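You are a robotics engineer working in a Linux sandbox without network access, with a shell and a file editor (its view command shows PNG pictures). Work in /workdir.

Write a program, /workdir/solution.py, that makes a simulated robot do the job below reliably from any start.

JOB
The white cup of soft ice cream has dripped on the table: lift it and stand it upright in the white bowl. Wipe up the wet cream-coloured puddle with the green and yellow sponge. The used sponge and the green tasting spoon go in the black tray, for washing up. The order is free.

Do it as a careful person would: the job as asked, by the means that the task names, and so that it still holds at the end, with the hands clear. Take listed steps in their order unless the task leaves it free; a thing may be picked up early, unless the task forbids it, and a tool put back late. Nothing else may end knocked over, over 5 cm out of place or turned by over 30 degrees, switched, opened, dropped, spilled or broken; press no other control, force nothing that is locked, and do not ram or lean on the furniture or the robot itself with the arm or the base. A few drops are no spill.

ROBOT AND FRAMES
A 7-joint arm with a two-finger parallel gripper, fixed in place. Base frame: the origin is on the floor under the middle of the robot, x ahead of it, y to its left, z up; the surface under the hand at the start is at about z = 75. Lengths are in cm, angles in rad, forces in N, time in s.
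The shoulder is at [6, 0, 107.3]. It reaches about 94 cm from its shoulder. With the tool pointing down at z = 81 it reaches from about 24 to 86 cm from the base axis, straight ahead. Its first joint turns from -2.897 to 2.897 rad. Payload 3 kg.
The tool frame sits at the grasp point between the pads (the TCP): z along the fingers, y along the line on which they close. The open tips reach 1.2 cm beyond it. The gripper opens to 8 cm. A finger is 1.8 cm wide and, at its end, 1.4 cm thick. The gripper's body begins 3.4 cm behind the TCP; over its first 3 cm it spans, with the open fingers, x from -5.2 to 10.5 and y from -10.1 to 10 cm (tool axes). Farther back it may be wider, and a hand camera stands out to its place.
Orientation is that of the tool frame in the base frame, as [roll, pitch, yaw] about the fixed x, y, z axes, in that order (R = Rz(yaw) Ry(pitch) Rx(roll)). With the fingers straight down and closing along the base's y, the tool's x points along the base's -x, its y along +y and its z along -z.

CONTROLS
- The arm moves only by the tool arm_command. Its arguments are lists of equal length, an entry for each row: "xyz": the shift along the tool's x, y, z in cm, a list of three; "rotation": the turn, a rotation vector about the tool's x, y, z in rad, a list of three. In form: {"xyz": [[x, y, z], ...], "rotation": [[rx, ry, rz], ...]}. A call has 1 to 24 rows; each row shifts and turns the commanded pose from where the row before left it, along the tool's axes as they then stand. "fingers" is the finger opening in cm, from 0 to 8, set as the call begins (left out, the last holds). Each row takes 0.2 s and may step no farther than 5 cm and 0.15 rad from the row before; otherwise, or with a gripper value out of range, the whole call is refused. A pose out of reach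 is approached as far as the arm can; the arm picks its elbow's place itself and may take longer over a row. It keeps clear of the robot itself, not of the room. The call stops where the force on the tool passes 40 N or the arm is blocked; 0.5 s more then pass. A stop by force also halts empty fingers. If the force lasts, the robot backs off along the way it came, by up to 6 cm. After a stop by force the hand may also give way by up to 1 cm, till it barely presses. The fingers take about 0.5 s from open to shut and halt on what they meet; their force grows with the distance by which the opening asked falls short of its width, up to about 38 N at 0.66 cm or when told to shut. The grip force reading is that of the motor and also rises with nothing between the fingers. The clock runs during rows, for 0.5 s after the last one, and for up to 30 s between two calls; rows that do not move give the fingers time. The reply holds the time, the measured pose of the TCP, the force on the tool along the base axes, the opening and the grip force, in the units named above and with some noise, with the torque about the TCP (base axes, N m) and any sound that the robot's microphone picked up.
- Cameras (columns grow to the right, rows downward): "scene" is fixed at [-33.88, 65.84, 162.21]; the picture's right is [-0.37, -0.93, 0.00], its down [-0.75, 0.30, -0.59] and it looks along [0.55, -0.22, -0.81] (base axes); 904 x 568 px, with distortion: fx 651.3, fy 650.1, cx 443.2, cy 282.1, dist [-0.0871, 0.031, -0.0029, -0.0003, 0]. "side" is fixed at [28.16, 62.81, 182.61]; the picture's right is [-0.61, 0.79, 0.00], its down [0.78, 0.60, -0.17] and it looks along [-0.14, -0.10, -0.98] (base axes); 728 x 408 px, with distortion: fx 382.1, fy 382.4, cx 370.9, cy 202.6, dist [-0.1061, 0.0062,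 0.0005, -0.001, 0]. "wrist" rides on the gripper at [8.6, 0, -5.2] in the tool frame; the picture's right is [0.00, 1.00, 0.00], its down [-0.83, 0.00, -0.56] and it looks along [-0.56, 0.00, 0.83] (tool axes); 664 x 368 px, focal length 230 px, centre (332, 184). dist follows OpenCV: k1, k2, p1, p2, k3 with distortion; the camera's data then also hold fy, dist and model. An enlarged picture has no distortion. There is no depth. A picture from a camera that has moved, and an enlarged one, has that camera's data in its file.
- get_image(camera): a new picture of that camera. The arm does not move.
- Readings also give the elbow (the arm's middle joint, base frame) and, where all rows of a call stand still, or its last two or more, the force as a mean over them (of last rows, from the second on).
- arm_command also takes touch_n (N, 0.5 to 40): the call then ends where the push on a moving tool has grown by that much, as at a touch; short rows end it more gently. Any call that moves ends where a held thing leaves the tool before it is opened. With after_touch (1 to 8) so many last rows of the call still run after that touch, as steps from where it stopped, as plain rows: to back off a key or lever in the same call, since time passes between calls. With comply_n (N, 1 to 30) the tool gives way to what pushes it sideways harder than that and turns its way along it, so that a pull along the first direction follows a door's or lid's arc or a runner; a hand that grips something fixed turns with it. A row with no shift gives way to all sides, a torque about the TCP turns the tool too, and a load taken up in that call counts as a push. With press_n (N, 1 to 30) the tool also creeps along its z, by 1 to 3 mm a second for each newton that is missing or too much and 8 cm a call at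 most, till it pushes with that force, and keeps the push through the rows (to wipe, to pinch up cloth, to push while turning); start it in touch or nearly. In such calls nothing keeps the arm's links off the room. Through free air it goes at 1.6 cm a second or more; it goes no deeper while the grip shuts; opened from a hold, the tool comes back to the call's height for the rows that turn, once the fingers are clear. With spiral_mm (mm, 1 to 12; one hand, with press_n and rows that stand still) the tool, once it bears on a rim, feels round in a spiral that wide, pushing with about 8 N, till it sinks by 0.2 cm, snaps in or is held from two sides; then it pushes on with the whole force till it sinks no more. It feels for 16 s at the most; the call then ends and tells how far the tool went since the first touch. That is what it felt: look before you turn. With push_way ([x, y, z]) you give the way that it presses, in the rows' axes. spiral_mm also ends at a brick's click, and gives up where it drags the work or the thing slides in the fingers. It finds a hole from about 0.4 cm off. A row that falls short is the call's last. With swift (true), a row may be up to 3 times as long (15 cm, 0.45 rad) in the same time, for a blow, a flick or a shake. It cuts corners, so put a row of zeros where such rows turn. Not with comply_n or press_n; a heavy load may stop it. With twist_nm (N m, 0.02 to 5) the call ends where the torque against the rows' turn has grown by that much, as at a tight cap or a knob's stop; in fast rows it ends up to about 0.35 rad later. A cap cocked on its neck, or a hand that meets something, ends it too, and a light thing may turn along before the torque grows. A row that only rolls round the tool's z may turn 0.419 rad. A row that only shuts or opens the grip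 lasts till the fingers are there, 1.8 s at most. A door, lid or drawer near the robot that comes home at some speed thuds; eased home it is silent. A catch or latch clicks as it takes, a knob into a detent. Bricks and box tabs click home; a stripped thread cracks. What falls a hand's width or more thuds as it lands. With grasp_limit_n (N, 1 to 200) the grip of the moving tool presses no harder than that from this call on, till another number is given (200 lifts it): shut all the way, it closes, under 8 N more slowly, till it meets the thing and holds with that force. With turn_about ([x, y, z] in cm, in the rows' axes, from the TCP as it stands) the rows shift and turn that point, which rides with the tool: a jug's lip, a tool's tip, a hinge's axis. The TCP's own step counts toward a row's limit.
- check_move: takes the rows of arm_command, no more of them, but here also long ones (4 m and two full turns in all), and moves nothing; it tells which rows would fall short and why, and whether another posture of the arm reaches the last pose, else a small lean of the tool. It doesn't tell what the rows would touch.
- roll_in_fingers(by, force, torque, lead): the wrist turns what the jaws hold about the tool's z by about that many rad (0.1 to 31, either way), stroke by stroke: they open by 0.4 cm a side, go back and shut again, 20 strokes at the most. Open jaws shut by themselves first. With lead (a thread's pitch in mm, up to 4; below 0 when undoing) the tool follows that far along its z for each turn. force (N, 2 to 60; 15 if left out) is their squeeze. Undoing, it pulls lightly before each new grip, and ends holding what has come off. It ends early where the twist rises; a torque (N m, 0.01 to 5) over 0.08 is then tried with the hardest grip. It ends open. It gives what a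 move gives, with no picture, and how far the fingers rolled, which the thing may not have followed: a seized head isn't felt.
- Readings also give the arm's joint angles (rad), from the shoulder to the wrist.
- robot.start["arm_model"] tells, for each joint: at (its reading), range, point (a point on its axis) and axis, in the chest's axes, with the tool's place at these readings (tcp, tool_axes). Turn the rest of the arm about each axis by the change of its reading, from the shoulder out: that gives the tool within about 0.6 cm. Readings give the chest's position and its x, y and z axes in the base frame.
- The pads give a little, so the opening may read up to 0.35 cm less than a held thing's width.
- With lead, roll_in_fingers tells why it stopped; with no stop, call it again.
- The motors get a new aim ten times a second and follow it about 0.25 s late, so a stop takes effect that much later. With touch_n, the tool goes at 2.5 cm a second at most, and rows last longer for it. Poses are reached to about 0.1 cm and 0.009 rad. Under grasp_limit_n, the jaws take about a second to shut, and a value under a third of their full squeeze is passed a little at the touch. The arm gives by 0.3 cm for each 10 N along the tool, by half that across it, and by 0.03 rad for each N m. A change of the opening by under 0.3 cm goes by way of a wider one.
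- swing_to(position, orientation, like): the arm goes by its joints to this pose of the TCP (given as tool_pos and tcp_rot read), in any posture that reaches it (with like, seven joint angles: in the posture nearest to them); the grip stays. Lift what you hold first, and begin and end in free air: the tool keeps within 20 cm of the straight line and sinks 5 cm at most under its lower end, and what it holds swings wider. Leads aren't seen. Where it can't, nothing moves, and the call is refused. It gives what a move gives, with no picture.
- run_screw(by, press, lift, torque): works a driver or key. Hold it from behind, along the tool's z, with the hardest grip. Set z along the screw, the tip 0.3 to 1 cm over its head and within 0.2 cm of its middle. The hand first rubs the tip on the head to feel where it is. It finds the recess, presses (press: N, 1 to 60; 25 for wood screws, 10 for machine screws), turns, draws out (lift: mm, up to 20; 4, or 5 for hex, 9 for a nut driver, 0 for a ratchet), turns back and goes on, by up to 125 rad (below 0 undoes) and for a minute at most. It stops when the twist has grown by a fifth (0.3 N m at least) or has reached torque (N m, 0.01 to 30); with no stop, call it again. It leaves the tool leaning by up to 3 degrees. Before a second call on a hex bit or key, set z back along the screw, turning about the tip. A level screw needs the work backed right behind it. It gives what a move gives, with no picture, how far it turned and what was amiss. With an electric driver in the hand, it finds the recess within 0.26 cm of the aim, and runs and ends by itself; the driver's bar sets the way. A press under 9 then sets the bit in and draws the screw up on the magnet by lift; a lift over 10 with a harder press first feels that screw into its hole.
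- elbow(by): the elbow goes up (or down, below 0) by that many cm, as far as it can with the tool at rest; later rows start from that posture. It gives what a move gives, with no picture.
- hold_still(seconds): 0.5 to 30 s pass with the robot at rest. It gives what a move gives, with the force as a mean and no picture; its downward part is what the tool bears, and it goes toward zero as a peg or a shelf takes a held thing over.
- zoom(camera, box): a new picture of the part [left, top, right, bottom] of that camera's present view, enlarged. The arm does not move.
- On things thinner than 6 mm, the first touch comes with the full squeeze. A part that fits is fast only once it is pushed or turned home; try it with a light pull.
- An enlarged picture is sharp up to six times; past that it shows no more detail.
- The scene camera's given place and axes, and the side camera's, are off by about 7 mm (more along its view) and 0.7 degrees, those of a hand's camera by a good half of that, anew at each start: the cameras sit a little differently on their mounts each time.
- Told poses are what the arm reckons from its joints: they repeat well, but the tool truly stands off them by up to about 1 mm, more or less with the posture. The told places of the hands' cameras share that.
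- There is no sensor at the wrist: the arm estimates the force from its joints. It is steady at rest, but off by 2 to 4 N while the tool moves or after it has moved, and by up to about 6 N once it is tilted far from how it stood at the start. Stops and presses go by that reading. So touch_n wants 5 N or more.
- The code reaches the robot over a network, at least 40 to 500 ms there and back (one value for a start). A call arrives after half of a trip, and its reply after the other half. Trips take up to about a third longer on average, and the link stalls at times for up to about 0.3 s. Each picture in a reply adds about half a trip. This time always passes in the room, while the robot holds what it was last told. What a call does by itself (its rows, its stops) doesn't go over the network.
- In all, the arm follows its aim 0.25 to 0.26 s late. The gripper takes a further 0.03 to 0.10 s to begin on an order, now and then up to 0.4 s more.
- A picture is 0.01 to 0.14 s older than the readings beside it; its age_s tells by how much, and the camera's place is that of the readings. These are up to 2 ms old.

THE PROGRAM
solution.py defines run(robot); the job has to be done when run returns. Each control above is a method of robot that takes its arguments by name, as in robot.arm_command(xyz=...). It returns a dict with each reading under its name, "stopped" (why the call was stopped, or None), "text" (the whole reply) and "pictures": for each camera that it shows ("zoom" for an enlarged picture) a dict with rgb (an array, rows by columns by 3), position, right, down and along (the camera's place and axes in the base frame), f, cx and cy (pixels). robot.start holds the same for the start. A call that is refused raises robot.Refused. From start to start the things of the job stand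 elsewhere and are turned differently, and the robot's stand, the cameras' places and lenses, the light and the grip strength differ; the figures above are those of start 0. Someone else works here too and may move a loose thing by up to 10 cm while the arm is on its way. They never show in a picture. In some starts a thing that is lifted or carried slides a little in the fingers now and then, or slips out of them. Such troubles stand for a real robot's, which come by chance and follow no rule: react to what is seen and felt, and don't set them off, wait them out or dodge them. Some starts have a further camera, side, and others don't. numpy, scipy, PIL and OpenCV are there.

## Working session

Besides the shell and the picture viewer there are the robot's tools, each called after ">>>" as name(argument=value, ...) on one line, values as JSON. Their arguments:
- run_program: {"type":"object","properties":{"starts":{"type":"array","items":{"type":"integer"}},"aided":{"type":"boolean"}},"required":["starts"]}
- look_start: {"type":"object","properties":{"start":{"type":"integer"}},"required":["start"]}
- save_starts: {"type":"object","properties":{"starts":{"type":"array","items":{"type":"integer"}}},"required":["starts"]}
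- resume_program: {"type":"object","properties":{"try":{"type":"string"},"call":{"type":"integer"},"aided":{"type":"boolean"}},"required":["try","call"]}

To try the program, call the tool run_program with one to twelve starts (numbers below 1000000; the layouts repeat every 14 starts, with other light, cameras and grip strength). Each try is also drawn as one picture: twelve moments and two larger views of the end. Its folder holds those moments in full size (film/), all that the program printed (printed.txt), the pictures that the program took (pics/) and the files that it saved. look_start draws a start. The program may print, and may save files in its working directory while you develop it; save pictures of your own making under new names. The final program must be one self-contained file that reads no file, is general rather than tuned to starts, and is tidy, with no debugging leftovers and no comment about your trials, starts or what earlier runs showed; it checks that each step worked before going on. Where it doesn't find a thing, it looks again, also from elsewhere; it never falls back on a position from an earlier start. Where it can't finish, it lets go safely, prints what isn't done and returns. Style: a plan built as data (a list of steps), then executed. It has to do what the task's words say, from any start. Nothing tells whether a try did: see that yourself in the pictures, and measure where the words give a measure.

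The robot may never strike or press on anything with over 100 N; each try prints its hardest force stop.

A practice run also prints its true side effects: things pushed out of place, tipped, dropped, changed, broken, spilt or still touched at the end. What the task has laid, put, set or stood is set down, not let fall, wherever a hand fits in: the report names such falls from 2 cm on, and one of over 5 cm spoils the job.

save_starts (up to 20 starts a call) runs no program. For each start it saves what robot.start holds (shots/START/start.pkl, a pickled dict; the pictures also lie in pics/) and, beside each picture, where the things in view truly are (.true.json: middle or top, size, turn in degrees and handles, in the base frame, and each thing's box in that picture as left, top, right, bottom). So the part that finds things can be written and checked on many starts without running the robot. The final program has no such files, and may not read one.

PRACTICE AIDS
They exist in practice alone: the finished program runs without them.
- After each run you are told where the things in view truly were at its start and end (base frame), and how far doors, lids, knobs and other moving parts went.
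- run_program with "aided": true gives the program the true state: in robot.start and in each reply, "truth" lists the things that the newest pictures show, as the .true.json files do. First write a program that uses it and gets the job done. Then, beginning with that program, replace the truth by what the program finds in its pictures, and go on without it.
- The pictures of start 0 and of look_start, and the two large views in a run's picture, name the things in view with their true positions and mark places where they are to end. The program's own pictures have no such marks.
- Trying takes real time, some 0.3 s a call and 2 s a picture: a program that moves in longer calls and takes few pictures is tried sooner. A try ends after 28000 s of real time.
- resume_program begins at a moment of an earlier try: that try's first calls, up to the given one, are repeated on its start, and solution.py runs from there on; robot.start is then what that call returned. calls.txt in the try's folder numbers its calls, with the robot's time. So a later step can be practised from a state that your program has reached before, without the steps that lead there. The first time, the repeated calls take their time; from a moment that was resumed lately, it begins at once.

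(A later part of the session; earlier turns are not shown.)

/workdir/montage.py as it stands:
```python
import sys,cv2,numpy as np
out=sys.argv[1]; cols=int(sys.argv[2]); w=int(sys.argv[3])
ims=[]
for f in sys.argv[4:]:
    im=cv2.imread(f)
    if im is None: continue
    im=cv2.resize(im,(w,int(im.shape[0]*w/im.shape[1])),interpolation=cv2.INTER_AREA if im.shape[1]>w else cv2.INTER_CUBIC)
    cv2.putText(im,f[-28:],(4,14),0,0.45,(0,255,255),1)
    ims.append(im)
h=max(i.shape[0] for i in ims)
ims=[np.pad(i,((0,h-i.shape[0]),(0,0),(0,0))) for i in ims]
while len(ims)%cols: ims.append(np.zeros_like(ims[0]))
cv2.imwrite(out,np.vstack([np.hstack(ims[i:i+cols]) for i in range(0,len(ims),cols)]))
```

>>> run_program(starts=[2], aided=true)

```text
start 2: the program ran to its end; ended at 47 s after 39 calls; force stops 0; side effects: sponge was laid on the spill, not wiped over it; picture: runs/005_start2/film.png
truly, at the start (base frame, cm): small white ice cream cup middle [30.3, 45.5, 80.4], turned 89.0 degrees; sundae bowl middle [45.2, 80.6, 77.3], turned 133.0 degrees; tasting spoon middle [42.4, 33.3, 75.2], turned 43.0 degrees; serving tray middle [13.2, 53.5, 75.8], turned -12.0 degrees; sponge middle [21.3, 75.1, 76.6]; reset key middle [59.2, -7.7, 114.8], slid to -0.0 (shut 0.0, open 0.2); firm key middle [61.5, -7.7, 114.8], slid to -0.0 (shut 0.0, open 0.2); upper right head knob middle [69.3, -3.9, 103.8], turned to 0.0 degrees (shut 0.0, open 180.0); vanilla lever middle [74.5, 1.5, 111.0], turned to -0.0 degrees (shut 0.0, open 40.0); lower right head knob middle [69.3, -3.9, 94.7], turned to 0.0 degrees (shut 0.0, open 180.0); twist lever middle [80.7, 1.5, 111.0], turned to -0.0 degrees (shut 0.0, open 40.0); chocolate lever middle [87.0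, 1.5, 111.0], turned to -0.0 degrees (shut 0.0, open 40.0)
truly, at the end (base frame, cm): small white ice cream cup middle [45.2, 80.7, 81.1], turned 121.0 degrees; sundae bowl middle [45.2, 80.6, 77.3], turned 133.0 degrees; tasting spoon middle [42.4, 33.3, 75.2], turned 43.0 degrees; serving tray middle [13.2, 53.5, 75.8], turned -12.0 degrees; sponge middle [21.3, 75.1, 76.6]; blue striped paper cup middle [59.0, 84.5, 78.6], turned -30.0 degrees; tasting spoon middle [66.1, 76.5, 75.2], turned 177.0 degrees; tasting spoon middle [65.3, 72.9, 75.2], turned -179.0 degrees; pink striped paper cup middle [69.0, 84.5, 78.6], turned -80.0 degrees; paper cup middle [79.0, 84.5, 78.6], turned -130.0 degrees; green striped paper cup middle [79.0, 73.5, 78.6], turned 70.0 degrees
truly, parts that move: reset key slides from 0 (shut) to 2 (open) mm: -0 at the start, -0 to -0 on the way, -0 at the end; firm key slides from 0 (shut) to 2 (open) mm: -0 at the start, -0 to -0 on the way, -0 at the end; upper right head knob turns from 0 (shut) to 180 (open) degrees: 0 at the start, 0 to 0 on the way, 0 at the end; vanilla lever turns from 0 (shut) to 40 (open) degrees: -0 at the start, -0 to -0 on the way, -0 at the end; lower right head knob turns from 0 (shut) to 180 (open) degrees: 0 at the start, 0 to 0 on the way, 0 at the end; twist lever turns from 0 (shut) to 40 (open) degrees: -0 at the start, -0 to -0 on the way, -0 at the end; chocolate lever turns from 0 (shut) to 40 (open) degrees: -0 at the start, -0 to -0 on the way, -0 at the end
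```

```bash
cd /workdir; grep -vE "^(cup|bowl|spoon|sponge|tray|puddle) " runs/005_start2/log.txt | cut -c1-260; python3 montage.py v/a.png 4 450 $(ls runs/005_start2/pics/*.png | tail -12)
```

```text
FOUND cup 1 (array([30.95, 46.62, 75.  ]), 325, np.float64(3.52))
FOUND bowl 1 (array([46.16, 81.48, 75.  ]), 0, np.float64(5.5))
FOUND sponge 1 (array([22.01, 75.94, 75.  ]), 96, 0.0)
FOUND spoon 1 (array([43.09, 34.73, 75.  ]), 40, 0.0)
FOUND tray 1 (array([14.6 , 54.23, 75.  ]), 78, 0.0)
  3.4 [26.49, 47.63, 107.99] q [0.7, -0.1, 0.5, 2.2, 0.1, 1.1, 1.1] F [0.3, -0.9, -1.7] o 8.01 0.0 {'fingers': 8.0}  cup[30.3, 45.5, 80.4]t0y89.0 bowl[45.2, 80.6, 77.3]t0y133.0 spoon[42.4, 33.3, 75.2]t0y43.0 tray[13.2, 53.5, 75.8]t0y-12.0 sponge[21.3, 75.1, 76
  5.7 [26.61, 47.6, 107.97] q [1.1, -0.1, 0.1, 2.2, 0.0, 1.1, -0.0] F [-1.3, 0.8, -2.4] o 8.01 0.0 swing 
  7.8 [25.82, 45.74, 99.99] q [1.1, -0.1, 0.1, 2.3, 0.0, 0.9, -0.9] F [0.0, -0.2, -1.8] o 8.01 0.0 swing 
 10.1 [28.16, 51.26, 102.98] q [1.1, 0.1, 0.1, 2.1, -0.0, 1.0, -1.9] F [-0.5, 0.3, -1.9] o 8.01 0.1 swing 
 12.7 [30.58, 56.73, 94.99] q [1.3, 0.3, 0.0, 2.1, -1.3, 0.8, -1.0] F [1.2, 1.0, -2.2] o 8.01 0.1 swing 
 16.5 [29.77, 54.92, 112.01] q [1.1, -0.1, 0.1, 2.3, 0.0, 0.4, -3.2] F [0.6, 0.8, -0.9] o 8.01 0.0 swing 
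CAL [-0.   -0.   -0.01 -0.61 -0.04 -0.31] 74.98969496058635 666
FOUND cup 5 (array([30.14, 45.65, 74.99]), 100, np.float64(3.56))
FOUND bowl 5 (array([45.  , 80.71, 74.99]), 0, np.float64(5.55))
FOUND spoon 5 (array([42.25, 33.42, 74.99]), 42, 0.0)
FOUND sponge 5 (array([21.23, 75.11, 74.99]), 96, 0.0)
FOUND tray 5 (array([12.51, 54.05, 74.99]), 78, 0.0)
FOUND puddle 5 (array([34.69, 64.42, 74.99]), 0, 4.53)
 22.1 [41.07, 79.44, 93.86] q [1.2, 1.1, -0.0, 0.7, -0.6, 0.9, -2.0] F [0.6, -0.8, -2.1] o 8.01 0.0 swing 
FOUND bowl 1 (array([45.  , 80.63, 74.99]), 0, np.float64(5.55))
 25.9 [26.08, 44.47, 93.84] q [1.2, -0.0, 0.0, 2.5, -1.2, 0.5, -1.2] F [1.1, -1.3, -1.9] o 8.01 0.1 swing 
FOUND cup 1 (array([30.15, 45.6 , 74.99]), 280, np.float64(3.55))
 27.6 [29.86, 45.54, 91.57] q [1.2, 0.2, 0.0, 2.4, -1.4, 0.8, -0.8] F [0.0, -0.4, -2.1] o 8.01 0.1 swing 
FOUND cup 1 (array([30.13, 45.61, 74.99]), 275, np.float64(3.56))
 29.1 [29.86, 45.6, 85.59] q [1.2, 0.3, 0.0, 2.4, -1.5, 0.8, -0.6] F [0.4, -0.8, -1.3] o 8.01 0.2  
FOUND cup 1 (array([30.12, 45.51, 74.99]), 265, np.float64(3.57))
 30.5 [29.89, 45.55, 81.62] q [1.2, 0.4, 0.0, 2.3, -1.6, 0.8, -0.5] F [1.3, -0.6, -1.1] o 8.01 0.1  
 33.3 [29.89, 45.56, 81.6] q [1.2, 0.4, 0.0, 2.3, -1.6, 0.8, -0.5] F [1.3, -0.1, -1.1] o 6.66 9.6 {'fingers': 0, 'grasp_limit_n': 12.0}  cup[30.3, 45.6, 80.4]t0y89.0 mean force: [1.33, -0.16, -1.22]
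 35.2 [29.83, 45.49, 87.83] q [1.2, 0.2, 0.1, 2.4, -1.5, 0.8, -0.7] F [0.4, 0.1, -3.6] o 6.66 9.9   cup[30.3, 45.5, 86.6]t0y89.0
 39.2 [44.79, 80.64, 87.87] q [1.0, 1.2, 0.2, 0.8, -1.2, 0.6, -1.8] F [0.8, 0.2, -3.4] o 6.66 10.1   cup[45.2, 80.8, 86.7]t1y121.0
 40.9 [44.76, 80.62, 83.24] q [1.1, 1.4, 0.2, 0.7, -1.2, 0.5, -1.8] F [0.7, 0.6, -2.9] o 6.66 10.6   cup[45.1, 80.8, 82.0]t0y122.0
 42.5 [44.78, 80.55, 82.49] q [1.1, 1.4, 0.2, 0.7, -1.2, 0.5, -1.8] F [0.7, 0.0, -4.2] o 6.66 9.9 {'touch_n': 6}  cup[45.2, 80.7, 81.3]t0y121.0
 44.5 [44.78, 80.56, 82.5] q [1.1, 1.4, 0.2, 0.7, -1.2, 0.5, -1.8] F [0.9, 0.0, -2.7] o 8.01 0.1 {'fingers': 8.0, 'grasp_limit_n': 200}  cup[45.2, 80.7, 81.1]t0y121.0 mean force: [0.81, 0.07, -2.81]
 46.7 [44.84, 80.5, 92.6] q [1.0, 1.1, 0.2, 0.9, -1.2, 0.6, -1.8] F [0.2, -0.9, -1.8] o 8.01 0.1  
```

View /workdir/v/a.png

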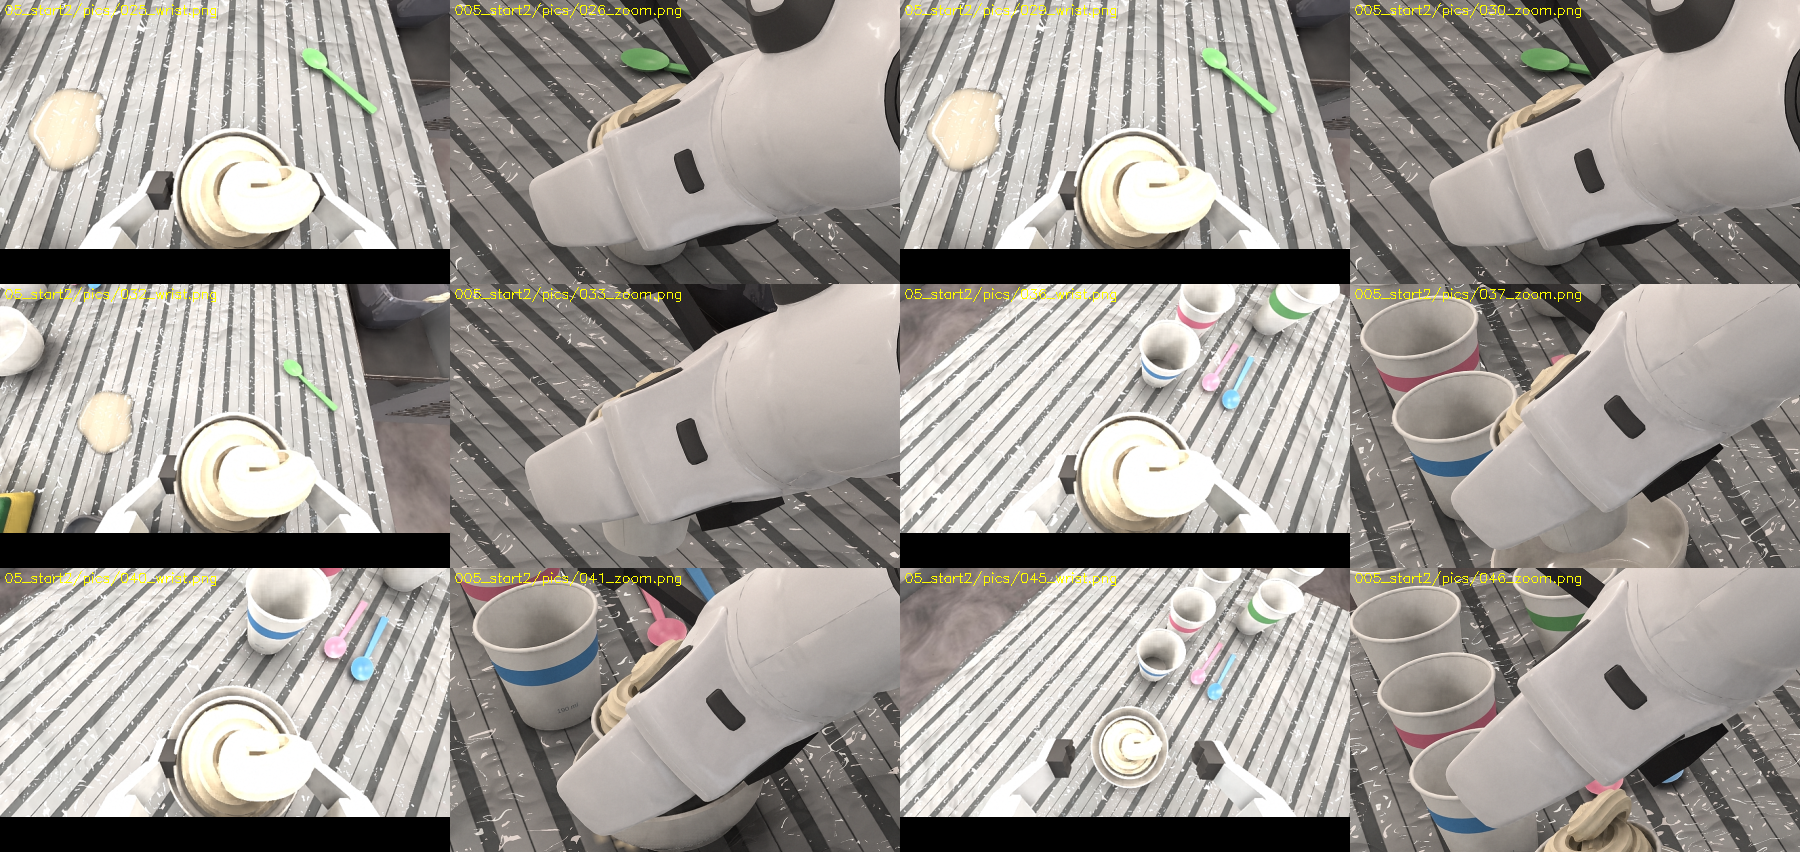

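```bash
cd /workdir && cat build.sh && cat dev.py && cat e.py && cat parts/00_head* parts/10_view*
```

```text
#!/bin/bash
# build.sh [extra files]: dev build; FINAL=1 strips the dev hooks
cd /workdir
if [ -n "$FINAL" ]; then cat parts/*.py | grep -v "if DBG:" > solution.py
else cat parts/*.py | sed 's/if DBG:print(/if DBG:log(/; s/if DBG:dbg_/if True:dbg_/; s/if DBG:log(/if True:log(/' > solution.py; cat dev.py "$@" >> solution.py; fi
python3 -m py_compile solution.py


import pickle
np.set_printoptions(precision=2,suppress=True,linewidth=190)
DBG=False
LOG=open('log.txt','w')
def log(*a):print(*a,file=LOG,flush=True)
def dbg_move(h,o):
    s=h.state;tr=''
    for t in s.get('truth',[]):
        if t['name'] in WATCH and (t['name']!='tasting spoon' or t['centre'][0]<56):
            k=(t['centre'],t.get('tilt'),t.get('yaw'))
            if WATCH[t['name']]!=k:WATCH[t['name']]=k;tr+=f" {t['name'].split()[-1]}{t['centre']}t{t.get('tilt')}y{t.get('yaw')}"+(str([c[2] for c in t['corners']]) if 'corners' in t else '')
    extra=[l for l in s['text'].split('\n') if l.split(':')[0] not in('time_s','tool_pos','tcp_rot','contact_force','ft_torque','opening','finger_force','joint angles','elbow',"joints allow a turn about the tool's z of",'chest position','chest axes')]
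    log(f"{s['time_s']:5.1f}",s['tool_pos'],'q',np.round(s['joint angles'],1).tolist(),'F',s['contact_force'],'o',s['opening'],s['finger_force'],o or '',tr,*[e[:170] for e in extra])
WATCH=dict.fromkeys(['small white ice cream cup','sundae bowl','tasting spoon','serving tray','sponge'])
def dbg_pic(job,w=90):
    h=job.hand;h.look();v=View(h.robot.start['pictures']['scene']);u=v.pixels(h.pose.at+[0,0,1])
    u=np.clip(u,[w,w*.63],[903-w,567-w*.63]);h.robot.zoom(camera='scene',box=[int(u[0]-w),int(u[1]-w*.63),int(u[0]+w),int(u[1]+w*.63)])
def run(robot):
    job=Job(robot);survey(job);stand_cup_in_bowl(job)
"""Stand the ice cream cup in the bowl, wipe up the puddle, and put sponge and spoon in the tray.

Lengths are in cm, angles in rad, forces in N, all in the robot's base frame.
"""
from dataclasses import dataclass
from functools import cached_property
from itertools import combinations, product

import cv2
import numpy as np
from scipy.optimize import least_squares
from scipy.spatial.transform import Rotation

# The things of the job. Heights count from a thing's foot.
TABLE_HEIGHT = 75.0
CUP_RADIUS, CUP_RIM, CUP_TOP = 3.55, 7.35, 10.8
BOWL_RADIUS, BOWL_RIM, BOWL_FLOOR = 5.5, 4.5, 1.0
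SPONGE_SIZE = (9.0, 6.0, 3.2)
SPOON_SIZE = (10.8, 2.5, 0.5)
TRAY_SIZE = (25.0, 16.0, 1.6)

# The hand, along its own z from the TCP.
TIP, PALM, WIDEST = 1.2, -3.4, 8.0
CAMERA = np.array([8.6, 0.0, -5.2])

# How the job is done.
CUP_HOVER, CUP_LIFT, CUP_GRIP = 10.0, 6.2, 12.0
SURVEY = [  # the camera's side of the hand, the hand's tilt, its distance short of the things and its height
    (np.pi, 0.0, 12, 33), (-2.2, 0.0, 14, 25), (-1.2, 0.0, 8, 28), (-1.0, 0.85, 2, 20), (0.0, 0.55, 4, 37)]

PIXEL_MIDDLE = 0.5
UP = np.array([0.0, 0.0, 1.0])


def turn(vector):
    return Rotation.from_rotvec(vector).as_matrix()


def heading(angle):
    """The level unit vector at this angle."""
    return np.array([np.cos(angle), np.sin(angle), 0.0])


def wrapped(angle):
    return (angle + np.pi) % (2 * np.pi) - np.pi


def apart(a, b):
    """The distance of two points in plan."""
    return float(np.hypot(a[0] - b[0], a[1] - b[1]))


def ramp(value, low, high):
    """-1 below low, +1 above high."""
    return np.clip(2 * (value - low) / (high - low) - 1, -1, 1).astype(np.float32)


class View:
    """A picture with its camera; `fix` is the camera's measured offset on its mount (turn, shift)."""

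    def __init__(self, picture, fix=np.zeros(6), hidden=()):
        self.picture, self.fix, self.hidden = picture, fix, hidden
        self.rgb = picture["rgb"]
        told = np.column_stack([picture["right"], picture["down"], picture["along"]])
        self.axes = Rotation.from_matrix(told).as_matrix() @ turn(fix[:3])
        self.place = picture["position"] + told @ fix[3:]
        self.focal = np.array([picture["f"], picture.get("fy", picture["f"])])
        self.centre = np.array([picture["cx"], picture["cy"]])
        self.dist = np.asarray(picture.get("dist", np.zeros(5)), float)

    def pixels(self, points):
        """Where points of the base frame show; far outside the picture if they don't."""
        local = (points - self.place) @ self.axes
        depth = np.maximum(local[..., 2], 1e-3)
        x, y = local[..., 0] / depth, local[..., 1] / depth
        r2 = x * x + y * y
        if self.dist.any():
            k1, k2, p1, p2, k3 = self.dist
            radial = np.where(r2 < 2.0, 1 + r2 * (k1 + r2 * (k2 + r2 * k3)), 10.0)
            x, y = (x * radial + 2 * p1 * x * y + p2 * (r2 + 2 * x * x),
                    y * radial + 2 * p2 * x * y + p1 * (r2 + 2 * y * y))
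        return np.clip(np.stack([x, y], -1) * self.focal + self.centre - PIXEL_MIDDLE, -1e4, 1e4)

    def on_level(self, pixels, z):
        """The points at height z that these pixels show."""
        flat = (np.asarray(pixels, float).reshape(-1, 1, 2) + PIXEL_MIDDLE - self.centre) / self.focal
        if self.dist.any():
            flat = cv2.undistortPoints(flat, np.eye(3), self.dist)
        rays = np.insert(flat[:, 0], 2, 1.0, axis=1) @ self.axes.T
        return self.place + rays * ((z - self.place[2]) / rays[:, 2:])

    @cached_property
    def clear(self):
        """Mask of the pixels that the hand's own parts don't cover."""
        mask = np.ones(self.rgb.shape[:2], np.uint8)
        for corners in self.hidden:
            cv2.fillConvexPoly(mask, cv2.convexHull(self.pixels(corners).astype(np.int32)), 0)
        return mask

    @cached_property
    def tones(self):
        """Red, green and blue as shares of the table's own grey, which takes out exposure and colour cast."""
        rgb = cv2.GaussianBlur(self.rgb.astype(np.float32), (0, 0), 0.8)
        below = self.on_level(self.centre if self.axes[2, 2] < -0.3 else self.centre * 0, TABLE_HEIGHT)[0]
        plan, seen = self.sample(rgb, Grid(below, 35, 0.35).at(TABLE_HEIGHT))
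        pixels = plan[seen] if seen.sum() > 200 else rgb.reshape(-1, 3)
        grey = pixels.mean(1)
        low, high = np.percentile(grey, [45, 75])
        return cv2.split(rgb / np.maximum(np.median(pixels[(grey >= low) & (grey <= high)], 0), 1))

    @cached_property
    def warmth(self):
        red, green, blue = self.tones
        return ((red + green) / 2 - blue) / (green + 0.05)

    @cached_property
    def cream(self):
        """From -1 to 1, like the masks below; a burnt-out pixel may be cream."""
        light = ramp(self.tones[1], 0.55, 0.75)
        cream = np.minimum.reduce([ramp(self.warmth, 0.07, 0.12), ramp(-self.warmth, -0.45, -0.3), -self.green, light])
        return np.where(self.rgb[..., 1] > 246, np.maximum(cream, 0.2), cream).astype(np.float32)

    @cached_property
    def green(self):
        red, green, blue = self.tones
        return ramp((green - np.maximum(red, blue)) / (green + 0.1), 0.04, 0.16)

    @cached_property
    def green_or_yellow(self):
        red, green, blue = self.tones
        return ramp((green - blue) / (green + 0.1), 0.14, 0.26)

    @cached_property
    def white(self):
        plain = cv2.morphologyEx(self.tones[1], cv2.MORPH_OPEN, np.ones((5, 5), np.uint8))
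        return np.minimum(ramp(plain + 3 * self.warmth, 1.03, 1.2), ramp(-self.warmth, -0.15, -0.1))

    @cached_property
    def dark(self):
        return np.minimum(ramp(-self.tones[1], -0.8, -0.6), -self.green)

    def sample(self, image, points):
        """The image's values at a 2-d array of points, and whether each point is in sight."""
        at = self.pixels(points).astype(np.float32)
        seen = cv2.remap(self.clear, at, None, cv2.INTER_NEAREST) > 0
        return cv2.remap(image, at, None, cv2.INTER_LINEAR, borderMode=cv2.BORDER_REPLICATE), seen


class Grid:
    """A square of the table's plan, as an image with x along the columns and y along the rows."""

    def __init__(self, middle, reach, step):
        self.step = step
        self.corner = np.asarray(middle[:2], float) - reach
        ticks = np.arange(int(2 * reach / step) + 1) * step
        self.xy = np.stack(np.meshgrid(ticks, ticks), -1) + self.corner

    def at(self, z):
        return np.insert(self.xy, 2, z, axis=2)

    def place(self, cells):
        return self.corner + np.asarray(cells, float) * self.step


def grain_of(view, middle, table):
    """The direction, in the table's plane, that crosses the stripes of its pattern."""
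    grey, seen = view.sample(cv2.cvtColor(view.rgb, cv2.COLOR_RGB2GRAY), Grid(middle, 30, 0.2).at(table))
    dy, dx = np.gradient(cv2.GaussianBlur(grey.astype(np.float32), (0, 0), 1.5))
    doubled = ((dx + 1j * dy) ** 2)[seen]
    mean = doubled.sum()
    for width in (0.8, 0.3, 0.2):
        mean = doubled[np.abs(np.angle(doubled * np.conj(mean))) < width].sum()
    return np.array([np.cos(np.angle(mean) / 2), np.sin(np.angle(mean) / 2), 0.0])


def stripe_matches(views, middle, table, across, search):
    """Pixels of two views that lie on the same stripe: (first view, second view, pixels, pixels) by pair."""
    step, half = 0.06, 60
    reach = int(search / step)
    along = np.cross(across, UP)
    ticks = np.arange(-42, 42, step)
    lanes = np.arange(-48, 48, 0.25).reshape(-1, 16)
    origin = np.r_[middle[:2], table]
    points = origin + lanes.reshape(-1, 1, 1) * along + ticks[:, None] * across
    profiles = []
    for view in views:
        grey, seen = view.sample(cv2.cvtColor(view.rgb, cv2.COLOR_RGB2GRAY).astype(np.float32), points)
        profiles.append((np.median(grey.reshape(*lanes.shape, -1), axis=1), seen.reshape(*lanes.shape, -1).all(1)))
    links = []
    for i, j in combinations(range(len(views)), 2):
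        (first, first_seen), (second, second_seen), pairs = profiles[i], profiles[j], []
        for lane, k in product(range(len(lanes)), range(half + reach, len(ticks) - half - reach, 2 * half)):
            wide = slice(k - half - reach, k + half + reach)
            if not (first_seen[lane, wide].all() and second_seen[lane, wide].all()):
                continue
            score = cv2.matchTemplate(second[lane, wide], first[lane, k - half:k + half], cv2.TM_CCOEFF_NORMED).ravel()
            best = score.argmax()
            if score[best] > 0.85 and 0 < best < 2 * reach:
                left, peak, right = score[best - 1:best + 2]
                shift = best - reach + 0.5 * (left - right) / (left + right - 2 * peak - 1e-9)
                point = origin + lanes[lane].mean() * along + ticks[k] * across
                pairs.append([point, point + shift * step * across])
        if len(pairs) >= 5:
            pairs = np.array(pairs)
            links.append((i, j, views[i].pixels(pairs[:, 0]), views[j].pixels(pairs[:, 1])))
    return links


def calibrate(views, middle, table):
    """Fit the hand camera's offset and the table's height so that all views agree on the table's stripes.

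    Returns the offset, the height and the number of matches that agree with them.
    """
    spread = np.array([0.01, 0.01, 0.01, 0.5, 0.5, 0.5, 1.0])
    across = grain_of(views[-1], middle, table)

    def refit(x):
        return [View(view.picture, x[:6], view.hidden) for view in views]

    def gaps(x):
        now, z = refit(x), table + x[6]
        return np.concatenate([[]] + [(now[i].on_level(a, z) - now[j].on_level(b, z)) @ across for i, j, a, b in links])

    def misfit(x):
        gap = gaps(x) / 0.08
        softened = np.sign(gap) * np.sqrt(np.log1p(gap * gap))
        return np.r_[softened * np.sqrt(60 / max(len(gap), 60)), x / spread]

    x = np.zeros(7)
    for search in (2.0, 0.5):
        links = stripe_matches(refit(x), middle, table + x[6], across, search)
        x = least_squares(misfit, x, x_scale=spread, max_nfev=40).x
        if abs(x[6]) < 0.4:
            spread[6] = 0.03    # the pictures bear the told height out, and can't better it
    return x[:6], table + x[6], int(np.sum(np.abs(gaps(x)) < 0.12))
```

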